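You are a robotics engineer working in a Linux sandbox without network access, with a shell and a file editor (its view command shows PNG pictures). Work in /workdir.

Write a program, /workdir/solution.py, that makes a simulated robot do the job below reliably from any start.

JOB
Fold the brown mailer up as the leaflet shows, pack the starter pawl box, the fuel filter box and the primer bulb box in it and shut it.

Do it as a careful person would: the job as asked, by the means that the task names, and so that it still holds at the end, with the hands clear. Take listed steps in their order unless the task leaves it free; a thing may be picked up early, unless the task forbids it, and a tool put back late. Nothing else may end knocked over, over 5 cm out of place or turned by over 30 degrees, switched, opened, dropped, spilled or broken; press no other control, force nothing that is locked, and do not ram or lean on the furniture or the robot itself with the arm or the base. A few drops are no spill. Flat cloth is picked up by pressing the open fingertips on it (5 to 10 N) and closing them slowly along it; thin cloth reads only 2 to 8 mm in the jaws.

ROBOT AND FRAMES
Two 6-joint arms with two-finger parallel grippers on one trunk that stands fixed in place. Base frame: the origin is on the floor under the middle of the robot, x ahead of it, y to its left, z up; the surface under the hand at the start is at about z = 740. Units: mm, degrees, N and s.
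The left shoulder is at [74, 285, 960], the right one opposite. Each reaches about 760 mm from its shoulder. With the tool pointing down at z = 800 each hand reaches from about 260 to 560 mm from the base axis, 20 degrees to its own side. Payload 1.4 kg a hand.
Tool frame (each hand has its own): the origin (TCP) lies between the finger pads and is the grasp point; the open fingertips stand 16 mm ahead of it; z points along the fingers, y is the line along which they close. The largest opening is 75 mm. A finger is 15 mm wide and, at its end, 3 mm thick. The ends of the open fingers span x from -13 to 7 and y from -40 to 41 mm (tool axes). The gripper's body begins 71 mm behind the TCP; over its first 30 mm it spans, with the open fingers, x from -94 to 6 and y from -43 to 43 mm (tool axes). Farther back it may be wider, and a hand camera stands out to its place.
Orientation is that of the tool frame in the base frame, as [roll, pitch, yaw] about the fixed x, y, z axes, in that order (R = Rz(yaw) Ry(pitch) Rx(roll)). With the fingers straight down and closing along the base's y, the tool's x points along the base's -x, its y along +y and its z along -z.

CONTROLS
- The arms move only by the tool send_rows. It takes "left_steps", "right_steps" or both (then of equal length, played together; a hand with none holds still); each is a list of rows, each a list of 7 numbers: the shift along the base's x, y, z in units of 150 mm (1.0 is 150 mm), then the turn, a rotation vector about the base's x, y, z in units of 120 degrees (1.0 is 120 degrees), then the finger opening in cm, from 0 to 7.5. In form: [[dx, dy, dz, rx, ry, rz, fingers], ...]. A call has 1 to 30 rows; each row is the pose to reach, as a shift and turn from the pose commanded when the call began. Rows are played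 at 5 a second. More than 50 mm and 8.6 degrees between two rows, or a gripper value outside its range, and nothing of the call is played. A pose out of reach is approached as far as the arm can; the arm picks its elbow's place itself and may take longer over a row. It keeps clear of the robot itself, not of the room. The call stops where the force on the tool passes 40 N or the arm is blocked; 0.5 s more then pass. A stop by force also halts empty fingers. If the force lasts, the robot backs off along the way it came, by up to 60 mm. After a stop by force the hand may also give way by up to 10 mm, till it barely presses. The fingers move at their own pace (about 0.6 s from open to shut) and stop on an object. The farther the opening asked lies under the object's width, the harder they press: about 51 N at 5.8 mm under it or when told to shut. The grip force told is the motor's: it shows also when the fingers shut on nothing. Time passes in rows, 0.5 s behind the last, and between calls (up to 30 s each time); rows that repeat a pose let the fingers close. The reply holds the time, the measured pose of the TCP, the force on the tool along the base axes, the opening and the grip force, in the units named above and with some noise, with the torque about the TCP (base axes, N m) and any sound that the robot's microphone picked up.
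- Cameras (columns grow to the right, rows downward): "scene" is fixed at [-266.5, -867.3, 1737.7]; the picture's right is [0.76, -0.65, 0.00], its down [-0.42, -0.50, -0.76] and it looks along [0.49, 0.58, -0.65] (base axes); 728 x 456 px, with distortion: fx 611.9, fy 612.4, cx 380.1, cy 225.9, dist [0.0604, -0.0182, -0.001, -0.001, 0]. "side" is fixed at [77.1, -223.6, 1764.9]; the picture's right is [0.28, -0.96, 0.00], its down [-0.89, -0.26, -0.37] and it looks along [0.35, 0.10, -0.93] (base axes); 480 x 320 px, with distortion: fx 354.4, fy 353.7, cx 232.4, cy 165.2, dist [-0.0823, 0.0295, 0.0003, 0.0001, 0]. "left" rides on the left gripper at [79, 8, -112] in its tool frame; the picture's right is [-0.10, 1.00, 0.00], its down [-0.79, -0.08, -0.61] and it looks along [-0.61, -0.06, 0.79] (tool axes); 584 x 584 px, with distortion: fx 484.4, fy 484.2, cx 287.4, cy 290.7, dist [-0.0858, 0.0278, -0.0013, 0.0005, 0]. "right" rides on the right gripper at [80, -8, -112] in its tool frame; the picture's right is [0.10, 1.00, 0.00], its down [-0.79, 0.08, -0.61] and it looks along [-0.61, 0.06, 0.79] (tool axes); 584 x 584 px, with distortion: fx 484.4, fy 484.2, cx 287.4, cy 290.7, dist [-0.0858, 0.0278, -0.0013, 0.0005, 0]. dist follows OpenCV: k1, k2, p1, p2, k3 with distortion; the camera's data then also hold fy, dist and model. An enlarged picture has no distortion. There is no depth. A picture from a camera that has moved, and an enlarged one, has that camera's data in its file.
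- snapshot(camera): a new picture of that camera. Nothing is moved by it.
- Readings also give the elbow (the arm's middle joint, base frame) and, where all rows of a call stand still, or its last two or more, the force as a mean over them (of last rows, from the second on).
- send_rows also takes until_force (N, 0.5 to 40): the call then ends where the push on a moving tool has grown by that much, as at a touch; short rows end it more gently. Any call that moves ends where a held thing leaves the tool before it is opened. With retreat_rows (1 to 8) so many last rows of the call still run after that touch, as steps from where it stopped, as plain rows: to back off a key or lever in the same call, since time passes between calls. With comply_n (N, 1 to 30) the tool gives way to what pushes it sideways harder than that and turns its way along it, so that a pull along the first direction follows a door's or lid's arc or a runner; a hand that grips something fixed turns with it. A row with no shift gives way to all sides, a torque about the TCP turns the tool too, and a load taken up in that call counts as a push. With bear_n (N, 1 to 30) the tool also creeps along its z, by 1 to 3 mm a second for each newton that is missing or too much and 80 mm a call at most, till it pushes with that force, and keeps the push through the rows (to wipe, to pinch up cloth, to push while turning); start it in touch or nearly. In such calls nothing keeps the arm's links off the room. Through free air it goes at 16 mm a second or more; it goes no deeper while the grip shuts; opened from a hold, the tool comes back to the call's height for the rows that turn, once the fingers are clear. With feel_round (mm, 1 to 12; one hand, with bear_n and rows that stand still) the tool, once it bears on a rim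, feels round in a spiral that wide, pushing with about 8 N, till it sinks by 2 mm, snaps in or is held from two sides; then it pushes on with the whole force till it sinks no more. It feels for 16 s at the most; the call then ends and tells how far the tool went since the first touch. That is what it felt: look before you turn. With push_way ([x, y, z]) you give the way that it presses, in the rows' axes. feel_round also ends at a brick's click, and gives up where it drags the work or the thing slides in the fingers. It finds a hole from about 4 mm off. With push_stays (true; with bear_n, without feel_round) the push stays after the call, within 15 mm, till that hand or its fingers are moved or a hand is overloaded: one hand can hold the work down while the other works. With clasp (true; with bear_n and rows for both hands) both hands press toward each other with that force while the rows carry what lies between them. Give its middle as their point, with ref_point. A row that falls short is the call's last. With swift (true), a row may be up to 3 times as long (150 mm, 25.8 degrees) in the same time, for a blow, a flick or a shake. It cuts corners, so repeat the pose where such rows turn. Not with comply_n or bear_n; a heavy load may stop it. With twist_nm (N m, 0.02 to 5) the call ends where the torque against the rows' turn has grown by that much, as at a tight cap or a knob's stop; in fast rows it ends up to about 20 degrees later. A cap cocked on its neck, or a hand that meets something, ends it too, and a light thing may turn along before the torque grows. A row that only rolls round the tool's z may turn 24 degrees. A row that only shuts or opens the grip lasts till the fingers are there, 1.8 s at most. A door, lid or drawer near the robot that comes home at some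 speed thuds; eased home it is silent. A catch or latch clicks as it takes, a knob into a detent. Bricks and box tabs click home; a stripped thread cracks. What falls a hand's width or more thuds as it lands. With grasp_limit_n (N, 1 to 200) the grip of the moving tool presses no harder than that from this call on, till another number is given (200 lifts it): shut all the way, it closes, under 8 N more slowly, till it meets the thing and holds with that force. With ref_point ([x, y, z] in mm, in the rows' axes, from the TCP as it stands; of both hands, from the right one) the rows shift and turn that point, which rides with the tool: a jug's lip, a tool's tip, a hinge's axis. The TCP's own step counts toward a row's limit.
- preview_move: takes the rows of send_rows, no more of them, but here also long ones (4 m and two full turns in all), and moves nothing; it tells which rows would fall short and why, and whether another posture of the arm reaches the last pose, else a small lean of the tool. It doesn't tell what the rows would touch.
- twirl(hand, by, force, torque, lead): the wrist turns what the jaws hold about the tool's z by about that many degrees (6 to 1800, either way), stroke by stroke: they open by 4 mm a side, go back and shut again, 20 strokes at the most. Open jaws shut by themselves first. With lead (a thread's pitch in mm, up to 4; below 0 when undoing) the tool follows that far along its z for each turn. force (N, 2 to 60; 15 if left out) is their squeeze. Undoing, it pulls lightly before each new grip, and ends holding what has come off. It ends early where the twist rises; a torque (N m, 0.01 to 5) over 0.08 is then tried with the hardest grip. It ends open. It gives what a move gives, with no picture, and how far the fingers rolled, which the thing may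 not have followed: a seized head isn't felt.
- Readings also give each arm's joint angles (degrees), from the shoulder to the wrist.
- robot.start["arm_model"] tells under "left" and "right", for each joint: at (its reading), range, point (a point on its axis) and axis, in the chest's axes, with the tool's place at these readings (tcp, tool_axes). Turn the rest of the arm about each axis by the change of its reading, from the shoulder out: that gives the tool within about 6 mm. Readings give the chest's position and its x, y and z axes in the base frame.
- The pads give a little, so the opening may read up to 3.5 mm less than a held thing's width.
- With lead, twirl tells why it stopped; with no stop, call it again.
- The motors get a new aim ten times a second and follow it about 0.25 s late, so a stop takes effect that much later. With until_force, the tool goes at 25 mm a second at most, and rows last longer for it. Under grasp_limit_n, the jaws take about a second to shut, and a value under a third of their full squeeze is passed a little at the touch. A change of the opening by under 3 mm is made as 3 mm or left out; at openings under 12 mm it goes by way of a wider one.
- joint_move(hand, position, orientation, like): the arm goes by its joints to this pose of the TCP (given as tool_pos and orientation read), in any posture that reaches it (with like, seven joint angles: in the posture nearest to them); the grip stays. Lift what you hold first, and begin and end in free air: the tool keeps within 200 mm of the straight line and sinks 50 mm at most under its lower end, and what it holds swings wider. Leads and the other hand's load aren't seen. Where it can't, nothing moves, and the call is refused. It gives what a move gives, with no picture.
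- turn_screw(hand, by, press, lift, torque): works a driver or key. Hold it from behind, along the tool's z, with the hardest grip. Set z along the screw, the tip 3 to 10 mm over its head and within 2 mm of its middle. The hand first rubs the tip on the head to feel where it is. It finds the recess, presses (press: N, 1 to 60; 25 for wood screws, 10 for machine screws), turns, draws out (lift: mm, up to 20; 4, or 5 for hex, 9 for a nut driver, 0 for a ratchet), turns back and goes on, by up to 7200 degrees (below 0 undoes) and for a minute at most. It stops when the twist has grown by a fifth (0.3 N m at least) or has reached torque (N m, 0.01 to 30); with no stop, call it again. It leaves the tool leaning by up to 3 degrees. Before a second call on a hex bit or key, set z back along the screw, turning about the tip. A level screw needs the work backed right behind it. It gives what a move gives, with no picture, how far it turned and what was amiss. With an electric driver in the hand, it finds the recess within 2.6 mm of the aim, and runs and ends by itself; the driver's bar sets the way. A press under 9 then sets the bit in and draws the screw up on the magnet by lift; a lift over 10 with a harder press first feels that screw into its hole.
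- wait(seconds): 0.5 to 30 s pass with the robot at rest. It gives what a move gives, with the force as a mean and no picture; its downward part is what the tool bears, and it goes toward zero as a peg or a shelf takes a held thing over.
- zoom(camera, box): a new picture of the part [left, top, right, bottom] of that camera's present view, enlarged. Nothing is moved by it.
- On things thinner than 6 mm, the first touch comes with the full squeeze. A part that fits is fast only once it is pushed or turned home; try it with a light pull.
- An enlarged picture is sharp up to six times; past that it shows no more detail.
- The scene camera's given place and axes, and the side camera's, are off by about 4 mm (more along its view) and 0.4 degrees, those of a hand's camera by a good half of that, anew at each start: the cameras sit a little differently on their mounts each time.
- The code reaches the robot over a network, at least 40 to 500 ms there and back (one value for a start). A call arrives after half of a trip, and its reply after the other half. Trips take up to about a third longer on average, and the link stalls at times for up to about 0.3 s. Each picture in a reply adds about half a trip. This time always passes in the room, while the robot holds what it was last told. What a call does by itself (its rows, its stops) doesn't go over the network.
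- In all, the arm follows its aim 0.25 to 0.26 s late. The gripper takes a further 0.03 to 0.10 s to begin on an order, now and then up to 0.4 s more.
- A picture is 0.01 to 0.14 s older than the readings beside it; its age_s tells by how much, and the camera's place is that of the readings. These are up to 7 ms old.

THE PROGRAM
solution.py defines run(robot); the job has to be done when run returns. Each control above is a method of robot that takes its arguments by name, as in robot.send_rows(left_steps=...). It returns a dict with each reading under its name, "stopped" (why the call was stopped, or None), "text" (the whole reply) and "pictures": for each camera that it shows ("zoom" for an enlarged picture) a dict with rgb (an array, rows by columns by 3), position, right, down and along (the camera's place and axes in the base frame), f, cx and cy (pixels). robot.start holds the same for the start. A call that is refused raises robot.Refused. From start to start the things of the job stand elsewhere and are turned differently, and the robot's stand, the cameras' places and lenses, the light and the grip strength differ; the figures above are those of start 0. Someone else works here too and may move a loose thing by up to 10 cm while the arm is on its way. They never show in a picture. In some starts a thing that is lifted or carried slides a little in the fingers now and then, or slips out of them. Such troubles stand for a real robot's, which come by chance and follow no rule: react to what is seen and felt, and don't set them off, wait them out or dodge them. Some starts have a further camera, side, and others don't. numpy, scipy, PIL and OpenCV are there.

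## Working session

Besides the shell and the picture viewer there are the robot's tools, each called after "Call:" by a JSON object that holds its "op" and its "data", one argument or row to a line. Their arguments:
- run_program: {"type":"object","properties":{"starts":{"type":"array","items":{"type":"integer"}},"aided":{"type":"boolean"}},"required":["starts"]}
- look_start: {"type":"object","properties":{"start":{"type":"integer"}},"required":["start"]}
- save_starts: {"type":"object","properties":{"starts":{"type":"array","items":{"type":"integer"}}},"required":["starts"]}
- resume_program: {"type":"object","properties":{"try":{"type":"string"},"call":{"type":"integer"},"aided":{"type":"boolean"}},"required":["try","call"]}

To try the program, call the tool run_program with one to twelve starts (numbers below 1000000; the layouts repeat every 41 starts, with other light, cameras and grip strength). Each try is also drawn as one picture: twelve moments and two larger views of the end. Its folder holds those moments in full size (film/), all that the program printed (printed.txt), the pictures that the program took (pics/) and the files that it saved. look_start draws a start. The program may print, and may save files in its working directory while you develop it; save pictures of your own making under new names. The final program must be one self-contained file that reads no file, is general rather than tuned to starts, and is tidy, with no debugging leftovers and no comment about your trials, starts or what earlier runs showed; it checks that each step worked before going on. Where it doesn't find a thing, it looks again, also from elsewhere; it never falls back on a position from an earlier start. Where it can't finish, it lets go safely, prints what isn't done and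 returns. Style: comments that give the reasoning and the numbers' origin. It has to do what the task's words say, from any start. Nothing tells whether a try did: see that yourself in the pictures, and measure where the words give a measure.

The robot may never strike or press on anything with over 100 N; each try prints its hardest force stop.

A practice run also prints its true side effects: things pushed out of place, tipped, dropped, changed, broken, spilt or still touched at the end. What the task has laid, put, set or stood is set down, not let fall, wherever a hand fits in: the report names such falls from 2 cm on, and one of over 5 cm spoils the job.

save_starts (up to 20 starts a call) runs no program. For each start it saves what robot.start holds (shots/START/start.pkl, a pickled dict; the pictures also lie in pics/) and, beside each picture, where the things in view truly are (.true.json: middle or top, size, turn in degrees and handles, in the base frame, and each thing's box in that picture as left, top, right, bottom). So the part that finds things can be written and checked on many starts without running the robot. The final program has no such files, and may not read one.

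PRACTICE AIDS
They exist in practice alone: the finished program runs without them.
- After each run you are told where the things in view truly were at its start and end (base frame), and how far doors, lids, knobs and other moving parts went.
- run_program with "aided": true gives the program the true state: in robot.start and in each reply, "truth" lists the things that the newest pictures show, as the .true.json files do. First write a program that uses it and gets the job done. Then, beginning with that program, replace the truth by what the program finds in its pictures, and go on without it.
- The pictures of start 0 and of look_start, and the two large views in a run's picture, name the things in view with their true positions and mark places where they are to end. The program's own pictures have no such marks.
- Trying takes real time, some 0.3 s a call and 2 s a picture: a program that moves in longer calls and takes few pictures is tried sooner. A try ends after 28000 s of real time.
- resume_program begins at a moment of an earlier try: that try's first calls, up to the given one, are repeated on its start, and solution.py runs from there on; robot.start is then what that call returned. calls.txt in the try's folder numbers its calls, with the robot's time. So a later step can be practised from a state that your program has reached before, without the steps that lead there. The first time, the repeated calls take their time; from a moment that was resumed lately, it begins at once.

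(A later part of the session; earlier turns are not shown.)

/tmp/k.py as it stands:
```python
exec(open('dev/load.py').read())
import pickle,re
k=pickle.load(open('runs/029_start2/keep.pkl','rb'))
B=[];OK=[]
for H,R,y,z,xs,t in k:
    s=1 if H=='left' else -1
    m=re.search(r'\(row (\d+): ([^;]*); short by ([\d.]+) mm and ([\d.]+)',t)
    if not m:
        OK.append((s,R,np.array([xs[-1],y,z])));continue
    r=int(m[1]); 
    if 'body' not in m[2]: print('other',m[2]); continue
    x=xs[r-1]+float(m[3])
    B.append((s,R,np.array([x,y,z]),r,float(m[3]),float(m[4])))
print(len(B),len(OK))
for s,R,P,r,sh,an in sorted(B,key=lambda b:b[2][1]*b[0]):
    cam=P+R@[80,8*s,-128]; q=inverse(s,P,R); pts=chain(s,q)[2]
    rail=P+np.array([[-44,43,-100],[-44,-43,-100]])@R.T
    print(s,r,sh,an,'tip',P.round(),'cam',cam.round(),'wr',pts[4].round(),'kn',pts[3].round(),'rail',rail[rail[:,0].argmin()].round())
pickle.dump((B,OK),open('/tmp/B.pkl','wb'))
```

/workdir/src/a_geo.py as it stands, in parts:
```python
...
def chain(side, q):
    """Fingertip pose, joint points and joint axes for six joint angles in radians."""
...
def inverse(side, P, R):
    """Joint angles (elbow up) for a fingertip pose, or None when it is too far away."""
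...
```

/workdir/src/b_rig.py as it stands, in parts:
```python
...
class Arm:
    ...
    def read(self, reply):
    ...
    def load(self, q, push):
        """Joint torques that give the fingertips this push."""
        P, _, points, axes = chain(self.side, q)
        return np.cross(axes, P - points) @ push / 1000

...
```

```bash
cd /workdir; cat > dev/load.py <<'E'
import glob,os,builtins
exec(compile(''.join(open(_f).read() for _f in sorted(glob.glob('/workdir/src/*.py'))+['/workdir/dev/harness.py']),'all','exec'))
print=builtins.print
E
python3 /tmp/k.py
```

```text
115 35
-1 13 8.0 0.0 tip [338. 106. 735.] cam [232.   1. 757.] wr [199.  85. 859.] kn [181.  35. 910.] rail [238. 134. 791.]
-1 25 11.0 0.0 tip [221.  94. 697.] cam [133. -13. 758.] wr [252. -75. 773.] kn [ 211. -123.  813.] rail [250. -20. 698.]
-1 12 9.0 0.0 tip [349.  76. 712.] cam [208.  64. 766.] wr [252. -60. 798.] kn [ 212. -110.  834.] rail [293. -27. 721.]
-1 20 10.0 0.0 tip [210.  73. 695.] cam [212.  -1. 827.] wr [200. 125. 875.] kn [200. 126. 949.] rail [161. 121. 791.]
-1 17 6.0 0.0 tip [296.  53. 778.] cam [189. -35. 837.] wr [297. -94. 894.] kn [ 256. -130.  943.] rail [316.  -4. 878.]
-1 20 9.0 0.0 tip [269.  50. 780.] cam [198. -29. 887.] wr [155.  95. 921.] kn [152.  83. 994.] rail [172.  94. 830.]
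-1 15 10.0 0.0 tip [320.  45. 763.] cam [229. -76. 763.] wr [186. -19. 878.] kn [160. -77. 915.] rail [218.  47. 821.]
-1 17 9.0 0.0 tip [259.  41. 702.] cam [187.  78. 829.] wr [305.  38. 883.] kn [309.  44. 957.] rail [285.  -8. 805.]
-1 26 10.0 0.0 tip [210.  35. 770.] cam [138. -47. 875.] wr [232.  10. 954.] kn [ 223.   -8. 1025.] rail [215.  66. 883.]
1 15 4.0 0.0 tip [314. -33. 722.] cam [189. -57. 803.] wr [280. -83. 900.] kn [281. -86. 974.] rail [310. -20. 839.]
-1 18 6.0 0.0 tip [286.  31. 742.] cam [189. 103. 833.] wr [255.  31. 927.] kn [ 254.   30. 1001.] rail [251. -12. 845.]
-1 28 10.0 0.0 tip [190.  31. 816.] cam [ 92.  48. 930.] wr [ 205.   27. 1003.] kn [ 204.   25. 1077.] rail [206. -18. 922.]
1 23 10.0 0.0 tip [240. -19. 836.] cam [138.  54. 920.] wr [ 161.  -51. 1003.] kn [ 157.  -36. 1075.] rail [176. -77. 915.]
-1 19 13.0 0.0 tip [283.   1. 693.] cam [ 200. -115.  744.] wr [200. -39. 857.] kn [178. -80. 914.] rail [208.  16. 783.]
-1 13 7.0 0.0 tip [337.  -3. 836.] cam [187. -20. 841.] wr [ 220. -105.  941.] kn [ 178. -156.  975.] rail [285. -39. 935.]
-1 7 10.0 0.0 tip [400.  -3. 735.] cam [ 325. -120.  794.] wr [241. -21. 832.] kn [208. -72. 875.] rail [285.   5. 755.]
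1 26 4.0 0.0 tip [204.  17. 868.] cam [ 166.   76. 1002.] wr [ 152.  -55. 1033.] kn [ 153.  -61. 1107.] rail [136. -44. 942.]
-1 18 10.0 0.0 tip [290. -24. 824.] cam [ 214. -133.  898.] wr [135. -27. 930.] kn [123. -72. 988.] rail [176. -11. 848.]
-1 26 5.0 0.0 tip [205. -25. 828.] cam [ 67. -23. 890.] wr [ 140.  -44. 1003.] kn [ 134.  -61. 1074.] rail [179. -81. 928.]
-1 28 9.0 0.0 tip [189. -26. 812.] cam [108.  13. 934.] wr [225. -15. 996.] kn [ 229.   -7. 1069.] rail [212. -67. 920.]
-1 26 9.0 0.0 tip [209. -27. 759.] cam [ 232. -147.  848.] wr [262. -50. 937.] kn [ 256.  -57. 1011.] rail [201. -16. 875.]
-1 23 4.0 0.0 tip [234. -46. 774.] cam [ 180. -105.  902.] wr [225.  13. 952.] kn [ 226.   14. 1026.] rail [202.  24. 863.]
-1 16 11.0 0.0 tip [311. -50. 756.] cam [190. -11. 838.] wr [273. -47. 939.] kn [ 264.  -57. 1012.] rail [289. -95. 862.]
-1 16 10.0 0.0 tip [310. -50. 699.] cam [184. -50. 783.] wr [ 265. -118.  868.] kn [ 237. -143.  932.] rail [ 286. -133.  779.]
-1 22 12.0 0.0 tip [252. -52. 734.] cam [173. -60. 863.] wr [298. -63. 916.] kn [296. -64. 990.] rail [ 294. -102.  832.]
-1 20 5.0 0.0 tip [265. -62. 734.] cam [187.  18. 836.] wr [232. -81. 917.] kn [227. -87. 991.] rail [ 219. -110.  830.]
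-1 20 6.0 0.0 tip [266. -66. 734.] cam [181. -41. 857.] wr [301.  -0. 907.] kn [312.  13. 979.] rail [300.  13. 815.]
1 24 6.0 0.0 tip [226.  73. 740.] cam [185. -36. 836.] wr [265.  35. 919.] kn [282.  13. 988.] rail [223.  88. 856.]
-1 20 4.0 0.0 tip [254. -87. 713.] cam [186. -50. 843.] wr [315. -36. 883.] kn [329. -21. 954.] rail [ 305. -101.  818.]
-1 24 5.0 0.0 tip [195. -91. 781.] cam [ 206. -233.  833.] wr [ 303. -176.  909.] kn [ 314. -170.  982.] rail [ 239. -112.  888.]
-1 24 9.0 0.0 tip [229. -98. 812.] cam [129. -85. 925.] wr [ 208. -181.  979.] kn [ 185. -200. 1046.] rail [ 205. -185.  886.]
-1 25 9.0 0.0 tip [ 219. -106.  790.] cam [ 174. -168.  920.] wr [243. -64. 971.] kn [ 244.  -62. 1045.] rail [211. -41. 887.]
-1 24 10.0 0.0 tip [ 230. -106.  745.] cam [181. -16. 855.] wr [ 249. -105.  931.] kn [ 256.  -98. 1005.] rail [ 213. -144.  855.]
-1 24 5.0 0.0 tip [ 225. -107.  741.] cam [197. -37. 872.] wr [ 241. -156.  921.] kn [ 240. -156.  995.] rail [ 198. -165.  839.]
-1 23 9.0 0.0 tip [ 239. -112.  687.] cam [ 186. -103.  829.] wr [ 281. -198.  849.] kn [ 276. -200.  922.] rail [ 245. -201.  763.]
-1 24 5.0 0.0 tip [ 225. -113.  869.] cam [ 114. -212.  897.] wr [  89. -125.  997.] kn [  82. -165. 1059.] rail [129. -79. 927.]
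-1 23 6.0 0.0 tip [ 236. -119.  753.] cam [ 164. -152.  882.] wr [217. -32. 918.] kn [222. -24. 991.] rail [204. -33. 826.]
-1 23 10.0 0.0 tip [ 240. -120.  783.] cam [ 165. -152.  911.] wr [211. -29. 944.] kn [ 215.  -21. 1018.] rail [201. -34. 852.]
-1 20 9.0 0.0 tip [ 269. -124.  697.] cam [ 189. -111.  824.] wr [ 271. -213.  862.] kn [ 252. -220.  933.] rail [ 253. -214.  771.]
1 22 6.0 0.0 tip [246. 128. 765.] cam [186. 251. 830.] wr [277. 219. 926.] kn [257. 227. 997.] rail [252. 142. 882.]
-1 15 9.0 0.0 tip [ 319. -131.  737.] cam [ 190. -152.  813.] wr [ 253. -267.  848.] kn [ 202. -276.  900.] rail [ 277. -238.  763.]
1 24 5.0 0.0 tip [225. 135. 740.] cam [186.  74. 873.] wr [241. 188. 919.] kn [238. 190. 993.] rail [202. 199. 836.]
1 23 9.0 0.0 tip [189. 139. 818.] cam [133. 114. 956.] wr [247.  42. 968.] kn [ 265.   17. 1035.] rail [221.  43. 879.]
1 15 13.0 0.0 tip [323. 139. 752.] cam [190. 139. 824.] wr [244.  28. 881.] kn [246.  25. 955.] rail [280.  39. 796.]
-1 25 12.0 0.0 tip [ 202. -143.  843.] cam [168. -40. 948.] wr [ 252. -117. 1022.] kn [ 270. -100. 1092.] rail [ 206. -166.  958.]
-1 19 10.0 0.0 tip [ 280. -153.  747.] cam [ 179. -169.  858.] wr [ 292. -192.  930.] kn [ 277. -199. 1002.] rail [ 300. -220.  841.]
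-1 16 5.0 0.0 tip [ 305. -157.  708.] cam [ 199. -157.  816.] wr [ 240. -286.  827.] kn [ 197. -289.  888.] rail [ 248. -254.  741.]
-1 22 9.0 0.0 tip [ 229. -157.  772.] cam [176. -44. 858.] wr [282. -80. 934.] kn [309. -54. 998.] rail [ 246. -152.  888.]
-1 27 11.0 0.0 tip [ 201. -161.  810.] cam [  74. -151.  892.] wr [ 163. -120.  989.] kn [ 161. -122. 1063.] rail [198. -95. 907.]
1 23 10.0 0.0 tip [240. 167. 792.] cam [211. 246. 918.] wr [217. 122. 972.] kn [ 212.  127. 1046.] rail [190. 115. 884.]
-1 25 12.0 0.0 tip [ 222. -168.  782.] cam [ 212. -171.  932.] wr [247. -41. 917.] kn [266. -13. 982.] rail [201. -69. 841.]
-1 27 7.0 0.0 tip [ 197. -174.  849.] cam [  70. -116.  907.] wr [ 134. -144. 1023.] kn [ 135. -142. 1097.] rail [ 157. -203.  955.]
-1 24 9.0 0.0 tip [ 229. -178.  689.] cam [ 225. -272.  808.] wr [ 190. -157.  871.] kn [ 180. -169.  944.] rail [ 163. -152.  783.]
-1 26 6.0 0.0 tip [ 206. -179.  800.] cam [ 125. -280.  879.] wr [ 246. -299.  938.] kn [ 243. -299. 1012.] rail [ 241. -212.  907.]
-1 28 11.0 0.0 tip [ 191. -183.  790.] cam [  84. -170.  897.] wr [ 193. -167.  977.] kn [ 189. -171. 1051.] rail [ 207. -218.  901.]
-1 23 9.0 0.0 tip [ 239. -209.  748.] cam [ 198. -250.  887.] wr [ 222. -119.  912.] kn [ 226. -114.  985.] rail [ 196. -129.  823.]
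-1 27 13.0 0.0 tip [ 203. -211.  690.] cam [ 200. -120.  811.] wr [ 209. -240.  875.] kn [ 213. -238.  949.] rail [ 163. -246.  795.]
-1 18 5.0 0.0 tip [ 285. -218.  719.] cam [ 187. -212.  834.] wr [ 302. -221.  906.] kn [ 292. -224.  979.] rail [ 307. -265.  824.]
-1 17 11.0 0.0 tip [ 301. -219.  687.] cam [ 176. -220.  772.] wr [ 256. -293.  854.] kn [ 221. -294.  919.] rail [ 277. -304.  764.]
-1 17 7.0 0.0 tip [ 297. -219.  761.] cam [ 182. -203.  858.] wr [ 283. -215.  948.] kn [ 265. -222. 1019.] rail [ 299. -263.  870.]
-1 28 5.0 0.0 tip [ 185. -223.  857.] cam [ 120. -193.  990.] wr [ 236. -124. 1008.] kn [ 256. -104. 1076.] rail [ 216. -127.  917.]
1 25 6.0 0.0 tip [216. 227. 707.] cam [191. 176. 848.] wr [246. 296. 879.] kn [252. 296. 953.] rail [199. 299. 799.]
1 17 12.0 0.0 tip [302. 237. 708.] cam [189. 215. 807.] wr [249.  94. 816.] kn [260.  81. 889.] rail [265. 129. 732.]
-1 18 8.0 0.0 tip [ 288. -243.  710.] cam [ 186. -326.  783.] wr [ 281. -323.  879.] kn [ 264. -321.  951.] rail [ 288. -247.  827.]
-1 23 4.0 0.0 tip [ 234. -250.  799.] cam [ 210. -333.  922.] wr [ 221. -212.  982.] kn [ 213. -216. 1055.] rail [ 189. -201.  895.]
1 20 10.0 0.0 tip [270. 254. 685.] cam [186. 298. 803.] wr [305. 349. 843.] kn [310. 350. 917.] rail [296. 348. 750.]
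-1 26 7.0 0.0 tip [ 207. -262.  828.] cam [ 179. -276.  976.] wr [ 243. -156.  979.] kn [ 260. -142. 1049.] rail [ 201. -167.  896.]
1 23 6.0 0.0 tip [236. 288. 729.] cam [203. 200. 848.] wr [223. 317. 914.] kn [214. 316. 988.] rail [189. 330. 829.]
1 22 5.0 0.0 tip [245. 291. 844.] cam [143. 326. 950.] wr [173. 201. 991.] kn [ 159.  213. 1063.] rail [186. 207. 899.]
-1 27 9.0 0.0 tip [ 199. -294.  839.] cam [ 141. -376.  952.] wr [ 225. -297. 1025.] kn [ 222. -297. 1099.] rail [ 199. -251.  948.]
-1 23 13.0 0.0 tip [ 243. -299.  686.] cam [ 185. -344.  818.] wr [ 308. -401.  830.] kn [ 331. -410.  899.] rail [ 279. -396.  742.]
-1 14 6.0 0.0 tip [ 326. -307.  810.] cam [ 189. -367.  830.] wr [ 261. -456.  902.] kn [ 261. -456.  976.] rail [ 304. -374.  903.]
-1 14 12.0 0.0 tip [ 332. -316.  786.] cam [ 189. -303.  832.] wr [ 211. -429.  874.] kn [ 178. -401.  935.] rail [ 260. -408.  798.]
-1 26 11.0 0.0 tip [ 211. -321.  730.] cam [ 160. -461.  753.] wr [ 245. -453.  859.] kn [ 284. -485.  913.] rail [ 214. -368.  838.]
-1 23 9.0 0.0 tip [ 239. -322.  750.] cam [ 221. -417.  866.] wr [ 217. -300.  935.] kn [ 207. -300. 1008.] rail [ 187. -285.  849.]
-1 18 13.0 0.0 tip [ 293. -328.  702.] cam [ 187. -312.  808.] wr [ 296. -316.  889.] kn [ 279. -314.  961.] rail [ 307. -366.  812.]
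-1 26 4.0 0.0 tip [ 204. -332.  856.] cam [ 156. -275.  987.] wr [ 254. -185.  961.] kn [ 288. -165. 1023.] rail [ 221. -219.  881.]
1 25 10.0 0.0 tip [220. 332. 767.] cam [126. 309. 882.] wr [240. 330. 953.] kn [ 230.  328. 1026.] rail [238. 377. 873.]
1 26 8.0 0.0 tip [198. 339. 788.] cam [186. 212. 870.] wr [285. 272. 941.] kn [ 319.  268. 1006.] rail [227. 333. 902.]
-1 18 11.0 0.0 tip [ 221. -339.  817.] cam [ 174. -205.  868.] wr [ 301. -201.  916.] kn [ 351. -181.  966.] rail [ 267. -288.  912.]
-1 26 13.0 0.0 tip [ 213. -350.  838.] cam [ 221. -338.  989.] wr [ 221. -473.  980.] kn [ 241. -495. 1047.] rail [ 173. -433.  911.]
1 28 6.0 0.0 tip [186. 352. 779.] cam [148. 440. 896.] wr [268. 397. 941.] kn [ 293.  409. 1010.] rail [232. 332. 885.]
-1 16 6.0 0.0 tip [ 306. -362.  739.] cam [ 168. -411.  775.] wr [ 213. -386.  900.] kn [ 177. -366.  961.] rail [ 256. -330.  840.]
-1 23 12.0 0.0 tip [ 192. -362.  817.] cam [ 176. -234.  896.] wr [ 292. -277.  952.] kn [ 331. -274. 1014.] rail [ 237. -347.  925.]
-1 19 13.0 0.0 tip [ 283. -364.  718.] cam [ 190. -411.  827.] wr [ 259. -526.  809.] kn [ 285. -555.  873.] rail [ 252. -476.  731.]
1 28 10.0 0.0 tip [190. 370. 839.] cam [150. 381. 984.] wr [ 262.  306. 1000.] kn [ 276.  307. 1073.] rail [226. 289. 916.]
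-1 23 10.0 0.0 tip [ 210. -376.  762.] cam [ 176. -272.  866.] wr [ 309. -247.  855.] kn [ 353. -238.  913.] rail [ 277. -281.  775.]
1 23 6.0 0.0 tip [236. 384. 804.] cam [196. 278. 904.] wr [211. 382. 989.] kn [ 193.  372. 1061.] rail [183. 409. 905.]
-1 27 4.0 0.0 tip [ 194. -390.  696.] cam [ 195. -510.  788.] wr [ 261. -422.  868.] kn [ 288. -439.  935.] rail [ 204. -375.  812.]
-1 24 8.0 0.0 tip [ 228. -392.  744.] cam [ 226. -321.  877.] wr [ 229. -448.  923.] kn [ 233. -451.  997.] rail [ 185. -441.  842.]
-1 25 11.0 0.0 tip [ 221. -395.  739.] cam [ 207. -448.  880.] wr [ 247. -322.  910.] kn [ 250. -322.  984.] rail [ 203. -321.  829.]
1 29 4.0 0.0 tip [174. 397. 685.] cam [ 32. 404. 737.] wr [ 84. 508. 807.] kn [ 89. 545. 871.] rail [125. 497. 725.]
1 27 10.0 0.0 tip [200. 399. 813.] cam [153. 312. 927.] wr [249. 382. 993.] kn [ 248.  381. 1067.] rail [209. 431. 925.]
1 29 7.0 0.0 tip [177. 406. 781.] cam [104. 435. 910.] wr [228. 413. 961.] kn [ 233.  417. 1035.] rail [219. 365. 882.]
1 28 7.0 0.0 tip [187. 408. 796.] cam [128. 366. 929.] wr [245. 297. 936.] kn [ 254.  297. 1010.] rail [221. 308. 847.]
1 15 13.0 0.0 tip [323. 412. 728.] cam [188. 395. 793.] wr [228. 507. 859.] kn [217. 494. 931.] rail [262. 502. 773.]
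-1 20 11.0 0.0 tip [ 271. -415.  748.] cam [ 175. -401.  864.] wr [ 290. -371.  930.] kn [ 276. -367. 1002.] rail [ 299. -348.  840.]
1 14 5.0 0.0 tip [325. 416. 738.] cam [186. 378. 783.] wr [212. 473. 876.] kn [187. 444. 939.] rail [254. 490. 795.]
-1 25 6.0 0.0 tip [ 216. -418.  808.] cam [ 206. -344.  939.] wr [ 253. -243.  862.] kn [ 294. -230.  923.] rail [ 205. -302.  809.]
-1 28 11.0 0.0 tip [ 191. -424.  802.] cam [  79. -451.  900.] wr [ 180. -441.  989.] kn [ 175. -435. 1062.] rail [ 200. -389.  914.]
-1 25 4.0 0.0 tip [ 214. -425.  802.] cam [ 171. -487.  933.] wr [ 240. -381.  983.] kn [ 238. -380. 1056.] rail [ 206. -359.  899.]
-1 22 7.0 0.0 tip [ 247. -427.  734.] cam [ 211. -323.  838.] wr [ 202. -434.  916.] kn [ 185. -418.  986.] rail [ 180. -451.  827.]
1 28 9.0 0.0 tip [189. 427. 863.] cam [110. 431. 992.] wr [ 212.  353. 1033.] kn [ 199.  348. 1106.] rail [200. 341. 942.]
-1 18 9.0 0.0 tip [ 289. -439.  737.] cam [ 189. -386.  837.] wr [ 259. -272.  816.] kn [ 229. -276.  883.] rail [ 263. -325.  739.]
-1 25 7.0 0.0 tip [ 217. -449.  691.] cam [ 183. -385.  823.] wr [ 316. -358.  821.] kn [ 333. -361.  893.] rail [ 285. -364.  734.]
-1 19 10.0 0.0 tip [ 280. -462.  722.] cam [ 187. -411.  830.] wr [ 187. -542.  864.] kn [ 184. -535.  938.] rail [ 198. -529.  773.]
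-1 20 5.0 0.0 tip [ 265. -467.  708.] cam [ 189. -393.  815.] wr [ 283. -450.  894.] kn [ 270. -442.  966.] rail [ 262. -502.  820.]
-1 24 9.0 0.0 tip [ 229. -470.  689.] cam [ 185. -395.  813.] wr [ 287. -467.  868.] kn [ 287. -468.  942.] rail [ 245. -512.  798.]
-1 26 13.0 0.0 tip [ 213. -475.  760.] cam [ 134. -533.  874.] wr [ 226. -465.  946.] kn [ 224. -463. 1020.] rail [ 214. -422.  865.]
1 25 4.0 0.0 tip [214. 476. 770.] cam [198. 566. 890.] wr [228. 451. 955.] kn [ 232.  454. 1029.] rail [187. 430. 874.]
-1 27 5.0 0.0 tip [ 195. -479.  743.] cam [ 119. -533.  863.] wr [ 229. -486.  928.] kn [ 232. -490. 1002.] rail [ 215. -436.  851.]
-1 19 11.0 0.0 tip [ 281. -482.  824.] cam [ 180. -378.  866.] wr [ 262. -371.  974.] kn [ 221. -357. 1034.] rail [ 260. -456.  936.]
1 12 7.0 0.0 tip [347. 495. 683.] cam [236. 403. 728.] wr [222. 499. 823.] kn [190. 461. 877.] rail [253. 533. 742.]
-1 28 5.0 0.0 tip [ 185. -501.  865.] cam [ 133. -477. 1005.] wr [ 198. -359.  987.] kn [ 172. -348. 1055.] rail [ 170. -392.  904.]
-1 26 10.0 0.0 tip [ 210. -546.  718.] cam [ 184. -438.  820.] wr [ 264. -518.  895.] kn [ 256. -509.  968.] rail [ 214. -566.  833.]
```

```bash
cd /workdir; cat > /tmp/k2.py <<'E'
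exec(open('dev/load.py').read())
import pickle
B,OK=pickle.load(open('/tmp/B.pkl','rb'))
def prep(L): 
    return np.array([b[0] for b in L]),np.array([b[1] for b in L]),np.array([b[2] for b in L]),np.array([chain(b[0],inverse(b[0],b[2],b[1]))[2] for b in L])
b=prep(B); o=prep(OK)
def clear(p,d,parts=False):
    s,R,P,pts=d
    sp=[];rr=[]
    def add(x,y,z,r): sp.append(P+np.einsum('nij,nj->ni',R,np.c_[x+0*s,y*s,z+0*s])); rr.append(r)
    add(p[0],p[1],p[2],p[3])
    add(p[4],p[5],p[6],p[7]); add(p[4],-p[5],p[6],p[7])
    add(p[8],p[9],p[10],p[11]); add(p[8],-p[9],p[10],p[11])
    sp.append(pts[:,4]); rr.append(p[12]); sp.append(pts[:,3]); rr.append(p[13])
    add(0,0,p[19],p[20])
    sp=np.array(sp); rr=np.array(rr)[:,None]
    def box(lo,hi):
        e=np.maximum(lo-sp,sp-hi); return np.linalg.norm(np.maximum(e,0),axis=2)+np.minimum(e.max(2),0)
    d1=box(np.array([-200,-p[14],p[15]]),np.array([130,p[14],p[16]]))
    d2=box(np.array([-200,-p[18],0]),np.array([p[17],p[18],2000]))
    D=np.minimum(d1,d2)-rr
    return (D.min(0),D.argmin(0)) if parts else D.min(0)
p0=np.array([80,8,-128,58, -44,40,-100,50, 0,35,-60,45, 60,50, 400,780,830, 20,40, -10,45.])
sig=np.array([10,8,10,10, 25,15,20,15, 15,15,30,15, 20,20, 30,40,40, 40,20, 20,20.])
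best=None
rnd=np.random.default_rng(0)
for t in range(30):
    r=least_squares(lambda x:np.r_[clear(p0+sig*x,b)/2,np.minimum(clear(p0+sig*x,o),0)/2,x*.5],rnd.normal(size=len(p0))*.7,loss='soft_l1')
    if best is None or r.cost<best.cost: best=r
p=p0+sig*best.x; print(best.cost,p.round())
c,w=clear(p,b,True); print(c.round()); print(w); print(np.sort(clear(p,o)).round())
E
python3 /tmp/k2.py
```

```text
66.61957302119538 [  90.   10. -139.   48.  -12.   45.  -72.   59.   -1.   37.  -13.   47.   69.   82.  416.  814.  840.    5.   40.  -10.   42.]
[-2.  4. -1.  1.  3. -1.  1. -1. -1. -1. -2.  4.  2.  1.  1. -1. -3. -1.  1. -7. -2.  4. -0. -2. -1.  6. -1. -0. -3. -5.  4.  0. -0. -0. -1.  0. -1. -0.  1. -0. -0.  1.  1. -4.  1.  1.  3.  0.  2.
 -2. -1.  1. -2.  4.  1.  3.  0. -1.  1.  2.  0.  0. -2.  1.  2.  2. -2. -2. -1.  0.  1.  2.  2. -2. -2. -0. -5.  2. -4. -0. 16. -0. -1. -1. -2.  1.  0.  1.  6.  1.  1. -7. -3. -1.  2.  0.  2.  7.
  4.  4. -1.  1. -1. -0.  3. -1.  0. -1. -5.  4. -3. -3. -3. -0.  3.]
[0 0 2 2 2 4 4 2 1 4 3 0 0 0 0 4 4 0 6 2 0 2 0 2 3 1 1 1 2 1 2 0 0 6 0 0 0 2 0 2 0 0 0 0 2 3 0 0 0 0 6 0 0 0 2 3 0 2 3 5 4 4 2 2 0 1 0 2 2 0 0 0 5 0 4 0 0 2 2 2 2 4 1 0 6 0 2 3 0 1 0 2 1 0 0 2 2 4 2
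 3 1 0 3 0 6 0 2 5 0 2 0 0 0 6 2]
[-7. -5. -3. -1. -0.  0.  1.  4.  4.  5.  8. 10. 12. 12. 13. 13. 17. 20. 22. 23. 23. 23. 28. 29. 34. 40. 42. 44. 48. 51. 62. 81. 81. 83. 86.]
```

```bash
cd /workdir; ls runs/025_start2 runs/023_start2; for r in 025 023; do f=$(ls runs/${r}_start2/*.py | head -1); sed -n '/^def run/,/^STATE/p' $f | cut -c1-260 | grep -v '^STATE'; cat runs/${r}_start2/log.txt | cut -c1-220; done
```

```text
runs/023_start2:
calls.txt
film
film.png
log.txt
pics
printed.txt
solution.py

runs/025_start2:
calls.txt
film
film.png
log.txt
pics
printed.txt
solution.py
def run(robot):
    robot=Rec(robot); j=restore(robot,STATE); g=j.rig; m=j.mailer
    robot.snapshot(camera='side')
    c=Crease(m,'front',aside=28); H,W='right','left'
    j.hold(H,c.at(-72,5),leaning(-c.out,50,BACKWARD))
    L=lambda t: leaning(c.out,t,BACKWARD); f=np.sign(L(0)[:,1]@c.out)
    def tell(tag):
        a=g.arms[W]; P,R=a.pose(); tip=P+f*a.gap/2*R[:,1]; th=truth(g.reply)['front wall']['now']
        print(tag,f"t{g.reply['clock']:.1f} tip",np.round(m.local(tip),1).tolist(),f"lean {np.degrees(np.arcsin(-R[:,2]@c.out)):.1f} slip {m.local(tip)[2]-63*sind(th):.2f}",'F',a.push()@m.axes,angles(g.reply))
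    for F,lean,lift,speed in ((12,4.5,6,8),(12,4.5,6,3),(12,4.5,4,8),(16,4.5,6,8),(12,3,6,8),(16,3,4,4)):
        g.move(**{W:Step(c.at(73,30),L(lean),70,finger=f)},by_joints=True,speed=35)
        g.move(**{W:Step(c.at(73,10),finger=f)}); g.settle(W)
        g.move(**{W:[Step(c.at(73,0),push=-4*UP,finger=f),Step(c.at(63,0),push=c.way(-F,-4),finger=f)]},speed=8,pause=1); tell('edge')
        g.move(**{W:[Step(c.polar(63,a,1),push=c.turned(-F,-lift*min(1,.3+a/15),a),finger=f) for a in (5,10)]},speed=speed); tell(f'   F{F} lean{lean} lift{lift} speed{speed}')
        robot.wait(seconds=1); g.take(robot.log[-1][2]); tell('   wait')
        g.move(**{W:[Step(c.polar(63,10,1),finger=f),Step(c.at(73,30),finger=f)]})
    say(j,'before',H)
    g.move(**{H:[Step(c.at(-72,5)),Step(c.at(-120,70))]}); say(j,'free',W,H); print(g.reply['text'][:900])
    print(robot.log[-1][1])
edge t110.9 tip [30.4, -120.5, 0.2] lean 4.5 slip 0.11 F [ 0.1 11.9 -4.7] M[376, -56, 741] 164.0 t0 
   F12 lean4.5 lift6 speed8 t112.9 tip [30.4, -120.1, 13.9] lean 4.3 slip 0.70 F [-0.1 12.9  2.5] M[376, -56, 741] 164.0 t0 F=12.1
   wait t114.7 tip [30.4, -120.0, 14.0] lean 4.3 slip 0.60 F [-0.1 12.9  2.4] M[376, -56, 741] 164.0 t0 F=12.3
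edge t123.9 tip [30.0, -120.5, 0.1] lean 4.4 slip 0.03 F [ 0.2 11.4 -3.8] M[376, -56, 741] 164.0 t0 
   F12 lean4.5 lift6 speed3 t127.0 tip [29.9, -120.3, 13.2] lean 3.8 slip 0.32 F [-0.2 12.7  2.7] M[376, -56, 741] 164.0 t0 F=11.8
   wait t128.8 tip [29.9, -119.9, 14.0] lean 3.8 slip 0.43 F [-0.2 12.7  2.6] M[376, -56, 741] 164.0 t0 F=12.4
edge t138.1 tip [30.3, -120.1, 0.1] lean 4.4 slip 0.06 F [ 0.1 11.5 -4. ] M[376, -57, 741] 164.0 t0 
   F12 lean4.5 lift4 speed8 t139.8 tip [29.9, -120.0, 9.3] lean 4.0 slip 0.93 F [ 0.1 12.   2.4] M[376, -57, 741] 164.0 t0 F=7.6
   wait t141.6 tip [30.2, -120.0, 9.2] lean 4.0 slip 0.62 F [ 0.1 12.   2.3] M[376, -57, 741] 164.0 t0 F=7.8
edge t149.0 tip [30.8, -120.7, 0.1] lean 4.6 slip -0.02 F [ 0.2 15.6 -3.8] M[376, -57, 741] 164.0 t0 
   F16 lean4.5 lift6 speed8 t150.9 tip [30.4, -119.9, 13.3] lean 4.3 slip 0.41 F [-0.2 16.8  1.5] M[376, -57, 741] 164.0 t0 F=11.8
   wait t152.7 tip [30.4, -119.8, 13.3] lean 4.3 slip 0.08 F [-0.2 16.8  1.5] M[376, -57, 741] 164.0 t0 F=12.1
edge t161.3 tip [29.9, -119.6, -0.0] lean 3.3 slip -0.15 F [ 0.2 11.7 -4.4] M[376, -57, 741] 164.0 t0 
   F12 lean3 lift6 speed8 t163.2 tip [29.5, -119.6, 13.4] lean 2.8 slip 0.67 F [-0.  12.8  2.3] M[376, -57, 741] 164.0 t0 F=11.7
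   wait t165.0 tip [29.8, -119.4, 13.3] lean 2.8 slip 0.45 F [-0.  12.7  2.5] M[376, -57, 741] 164.0 t0 F=11.8
edge t173.6 tip [30.5, -120.3, 0.0] lean 2.9 slip 0.04 F [ 0.2 15.4 -3.3] M[376, -57, 741] 164.0 t0 
   F16 lean3 lift4 speed4 t175.9 tip [29.9, -119.9, 8.1] lean 2.7 slip 0.43 F [ 0.2 15.9  2. ] M[376, -57, 741] 164.0 t0 F=7.0
   wait t177.8 tip [29.9, -119.8, 8.2] lean 2.7 slip 0.43 F [ 0.1 15.9  2. ] M[376, -57, 741] 164.0 t0 F=7.1
before r [34.9 16.3  6.4] miss [6.9 0.8 1.4] F[ -0.8  -1.9 -23.7] o0 M[376, -57, 741] 164.0 t0 
free l [ 19.8 -96.9  28.6] miss [ 1.4 -1.  -3.2] F[-0.1 -0.1  0.7] o70 r [27.1 66.9 62.5] miss [-0.9  3.4 -7.5] F[0.9 1.8 2.6] o0 M[364, -105, 794] 163.0 t13 F=-1.2 B=-1.1 RO=-8.7 RT=-2.5 LO=0.5 LBe=0.5
clock: 182.7
left_tool_pos: [380.5, 39.7, 786.9]
left_orientation: [-175.0, -1.1, 179.4]
left_ft_force: [2.1, -1.7, -0.5]
left_wrist_torque: [-0.01, 0.04, 0.01]
left_opening: 70.0
left_grip_force: 0.1
left_joint angles: [33.8, 47.5, 0.0, 82.7, 47.9, 85.2, 33.3]
left_elbow: [238.1, 180.9, 1138.1]
right_tool_pos: [326.0, -122.0, 813.1]
right_orientation: [132.3, 9.8, 170.0]
right_ft_force: [0.7, 1.4, -5.0]
right_wrist_torque: [-0.08, -0.13, -0.07]
right_opening: 0.0
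right_grip_force: 44.7
right_joint angles: [11.1, 18.7, 0.0, 143.3, -11.4, 49.5, 27.8]
right_elbow: [163.0, -280.0, 1209.9]
right joints allow a turn about the tool's z of: [90.0, -150.0]
chest position: [-0.0, -0.1, 960.0]
chest axes: [[1.0, 0.0, 0.0], [0.0, 1.0, 0.0], [0.0, 0.0, 1.0]]
{'right_steps': [[0.08206054163470185, 0.07888917995011999, 0.0651762759724185, 0.030130092322574447, -0.017574011521833972, 0.0005898930516085108, 0.0], [0.1594643488191582, 0.1546206181342603, 0.13765897406149483, 0.06
def run(robot):
    robot=Rec(robot); j=restore(robot,STATE); g=j.rig; m=j.mailer
    robot.snapshot(camera='side')
    c=Crease(m,'front',aside=28); H,W='right','left'
    cams=[c.along,-c.along]
    Rh=j.best_axes(H,[c.at(-30,3)],[leaning(-c.out,50,a) for a in cams])
    g.move(**{H:Step(c.at(-70,50),Rh,0)},by_joints=True,speed=35)
    g.move(**{H:Step(c.at(-70,15))}); g.settle(H)
    g.move(**{H:[Step(c.at(-70,5)),Step(c.at(-70,5),push=-22*UP)]},speed=12,pause=1); say(j,'hold',H)
    cam=max(cams,key=lambda a:min(margin(g.arms[W].model.joints(P,leaning(c.out,t,a))) for P,t in ((c.at(63,0),8),(c.at(-40,8),45))))
    L=lambda t: leaning(c.out,t,cam); f=np.sign(L(0)[:,1]@c.out)
    def tell(tag):
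        a=g.arms[W]; P,R=a.pose(); tip=P+f*a.gap/2*R[:,1]; th=truth(g.reply)['front wall']['now']
        print(tag,f"t{g.reply['clock']:.1f} tip",np.round(m.local(tip),1).tolist(),f"lean {np.degrees(np.arcsin(-R[:,2]@c.out)):.1f} slip {m.local(tip)[2]-63*sind(th):.2f}",'F',a.push()@m.axes,angles(g.reply))
    F,lean=12,4.5
    g.move(**{W:Step(c.at(73,50),L(lean),70,finger=f)},by_joints=True,speed=35)
    g.move(**{W:Step(c.at(73,10),finger=f)}); g.settle(W)
    g.move(**{W:[Step(c.at(73,0),push=-4*UP,finger=f),Step(c.at(63,0),push=c.way(-F,-4),finger=f)]},speed=8,pause=1); tell('edge')
    for th in range(5,51,5):
        g.move(**{W:Step(c.polar(63,th,1),push=c.turned(-F,-min(6,1+th*.4),th),finger=f)},speed=10); tell(f'k{th}')
        if g.miss(W)@c.out<-15: break
    g.move(**{W:Step(c.polar(63,th,1),finger=f)},speed=20); tell('slack')
    g.move(**{W:[Step(c.at(80,70),finger=f),Step(c.at(80,60),L(45),0),Step(c.at(80,15))]},speed=20); tell('off')
    g.move(**{H:[Step(c.at(-70,15)),Step(c.at(-90,15)),Step(c.at(-90,5)),Step(c.at(-90,5),push=-22*UP)]},speed=12,pause=1); say(j,'hold',H)
    g.move(**{W:[Step(c.at(78,2),push=-3*UP),Step(c.at(50,2),push=c.way(-2,-3))]},speed=10); tell('under')
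    last=20
    for top in (60,90,120,150,175):
        g.move(**{W:[Step(c.polar(50,th,4),L(45),push=c.turned(0,-5,th)) for th in range(last,top,15)]+[Step(c.polar(50,top,4),push=c.turned(0,-5,top))]},speed=12); tell(f'top{top}')
        if top in (90,175): robot.snapshot(camera=W); robot.snapshot(camera='side')
        last=int(top*.3)
        g.move(**{W:[Step(c.polar(50,th,6)) for th in list(range(top,last,-15))+[last]]},speed=15); tell(f'   back')
    robot.snapshot(camera=W)
hold r [35.  13.7  6.7] miss [7.  0.2 1.7] F[ -0.6  -1.3 -22.2] o0 M[376, -56, 741] 164.0 t0 
edge t109.6 tip [31.5, -119.1, 0.4] lean 4.8 slip 0.32 F [ 0.1 11.5 -4.4] M[376, -56, 741] 164.0 t0 
k5 t111.1 tip [31.0, -119.6, 4.0] lean 4.7 slip 0.67 F [ 0.2 11.5  2.1] M[376, -56, 741] 164.0 t0 F=3.0
k10 t112.2 tip [31.4, -118.9, 11.4] lean 4.7 slip 0.42 F [ 0.  12.1  2.2] M[376, -56, 741] 164.0 t0 F=10.0
k15 t113.4 tip [31.2, -117.5, 16.6] lean 4.6 slip 0.36 F [-0.  12.6  2.2] M[376, -56, 741] 164.0 t0 F=14.9
k20 t114.5 tip [31.5, -117.4, 17.3] lean 4.6 slip 0.25 F [ 0.2 12.6  2.6] M[376, -56, 741] 164.0 t0 F=15.7
k25 t115.6 tip [31.5, -116.3, 20.8] lean 4.6 slip 0.30 F [ 0.4 12.5  2.5] M[376, -56, 741] 164.0 t0 F=19.0
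k30 t116.7 tip [31.8, -114.7, 24.9] lean 4.3 slip 0.40 F [ 0.4 12.8  1.4] M[376, -56, 741] 164.0 t0 F=22.9
k35 t117.8 tip [31.6, -112.4, 30.0] lean 4.1 slip 0.48 F [ 0.4 12.7  0.6] M[376, -56, 741] 164.0 t0 F=27.9
k40 t118.9 tip [31.5, -108.3, 36.6] lean 3.9 slip 0.60 F [ 0.1 12.8 -2. ] M[376, -56, 741] 164.0 t0 F=34.8
k45 t119.9 tip [31.9, -105.4, 40.0] lean 3.7 slip 0.61 F [ 0.2 12.5 -2.5] M[376, -56, 741] 164.0 t0 F=38.7
k50 t121.0 tip [31.6, -103.1, 42.9] lean 3.4 slip 0.40 F [ 0.2 12.1 -2.6] M[376, -57, 741] 164.0 t0 F=42.4
slack t122.4 tip [30.9, -97.7, 47.2] lean 3.8 slip 28.72 F [-0.1 -0.1  0.8] M[376, -57, 741] 164.0 t0 F=17.1
off t125.9 tip [28.5, -136.9, 15.6] lean 44.7 slip -2.96 F [-0.   0.1  0.1] M[376, -57, 741] 164.0 t0 F=17.1
hold r [33.8 33.5  6.1] miss [ 5.8 -0.   1.1] F[ -0.6  -0.7 -22.3] o0 M[375, -57, 741] 164.0 t0 F=17.1
under t132.1 tip [24.3, -114.4, 1.0] lean 43.7 slip -17.54 F [ 0.4  4.2 -3.5] M[375, -57, 741] 164.0 t0 F=17.1
top60 t134.7 tip [27.9, -84.4, 40.3] lean 45.7 slip -9.14 F [0.3 4.4 1. ] M[375, -57, 744] 164.0 t2 F=51.7 B=2.5 RO=0.5 LO=0.5
   back t136.4 tip [26.9, -107.4, 11.8] lean 44.7 slip -13.32 F [-0.2  0.2  0.2] M[375, -57, 741] 164.0 t0 F=23.5 RO=0.5 LO=0.5
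top90 t139.6 tip [28.0, -61.3, 47.4] lean 45.0 slip -15.36 F [ 0.7  4.8 -0.7] M[375, -57, 742] 164.0 t0 F=85.1 RO=0.5 LO=0.5
   back t142.9 tip [26.3, -103.7, 18.6] lean 44.8 slip -25.12 F [-0.  -0.2  0.3] M[375, -57, 741] 164.0 t0 F=43.9 RO=0.5 LO=0.5
top120 t146.8 tip [31.7, -33.1, 46.4] lean 45.0 slip -9.68 F [-0.1  3.1 -2.5] M[375, -57, 741] 164.0 t0 F=117.2 RO=0.5 LO=0.5
   back t149.1 tip [25.8, -101.4, 27.0] lean 45.2 slip -27.12 F [ 0.  0. -0.] M[375, -57, 741] 164.0 t0 F=59.2 RO=0.5 LO=0.5
top150 t153.5 tip [31.7, -17.1, 36.0] lean 45.4 slip -5.93 F [-1.1  4.6 -6.1] M[375, -57, 741] 164.0 t0 F=138.3 RFe=-6.2
   back t156.0 tip [28.9, -96.6, 32.9] lean 45.2 slip -26.86 F [0. 0. 0.] M[375, -57, 741] 164.0 t0 F=71.5 RFe=-1.0
top175 t160.6 tip [31.3, -10.7, 33.5] lean 47.2 slip -2.67 F [ -2.4   6.8 -10.9] M[375, -57, 741] 164.0 t0 F=145.0 RFe=-21.2
   back t164.8 tip [29.3, -91.7, 38.1] lean 45.6 slip -24.32 F [-0. -0.  0.] M[375, -57, 741] 164.0 t0 F=82.2 RFe=-10.7 LFe=-10.7
```

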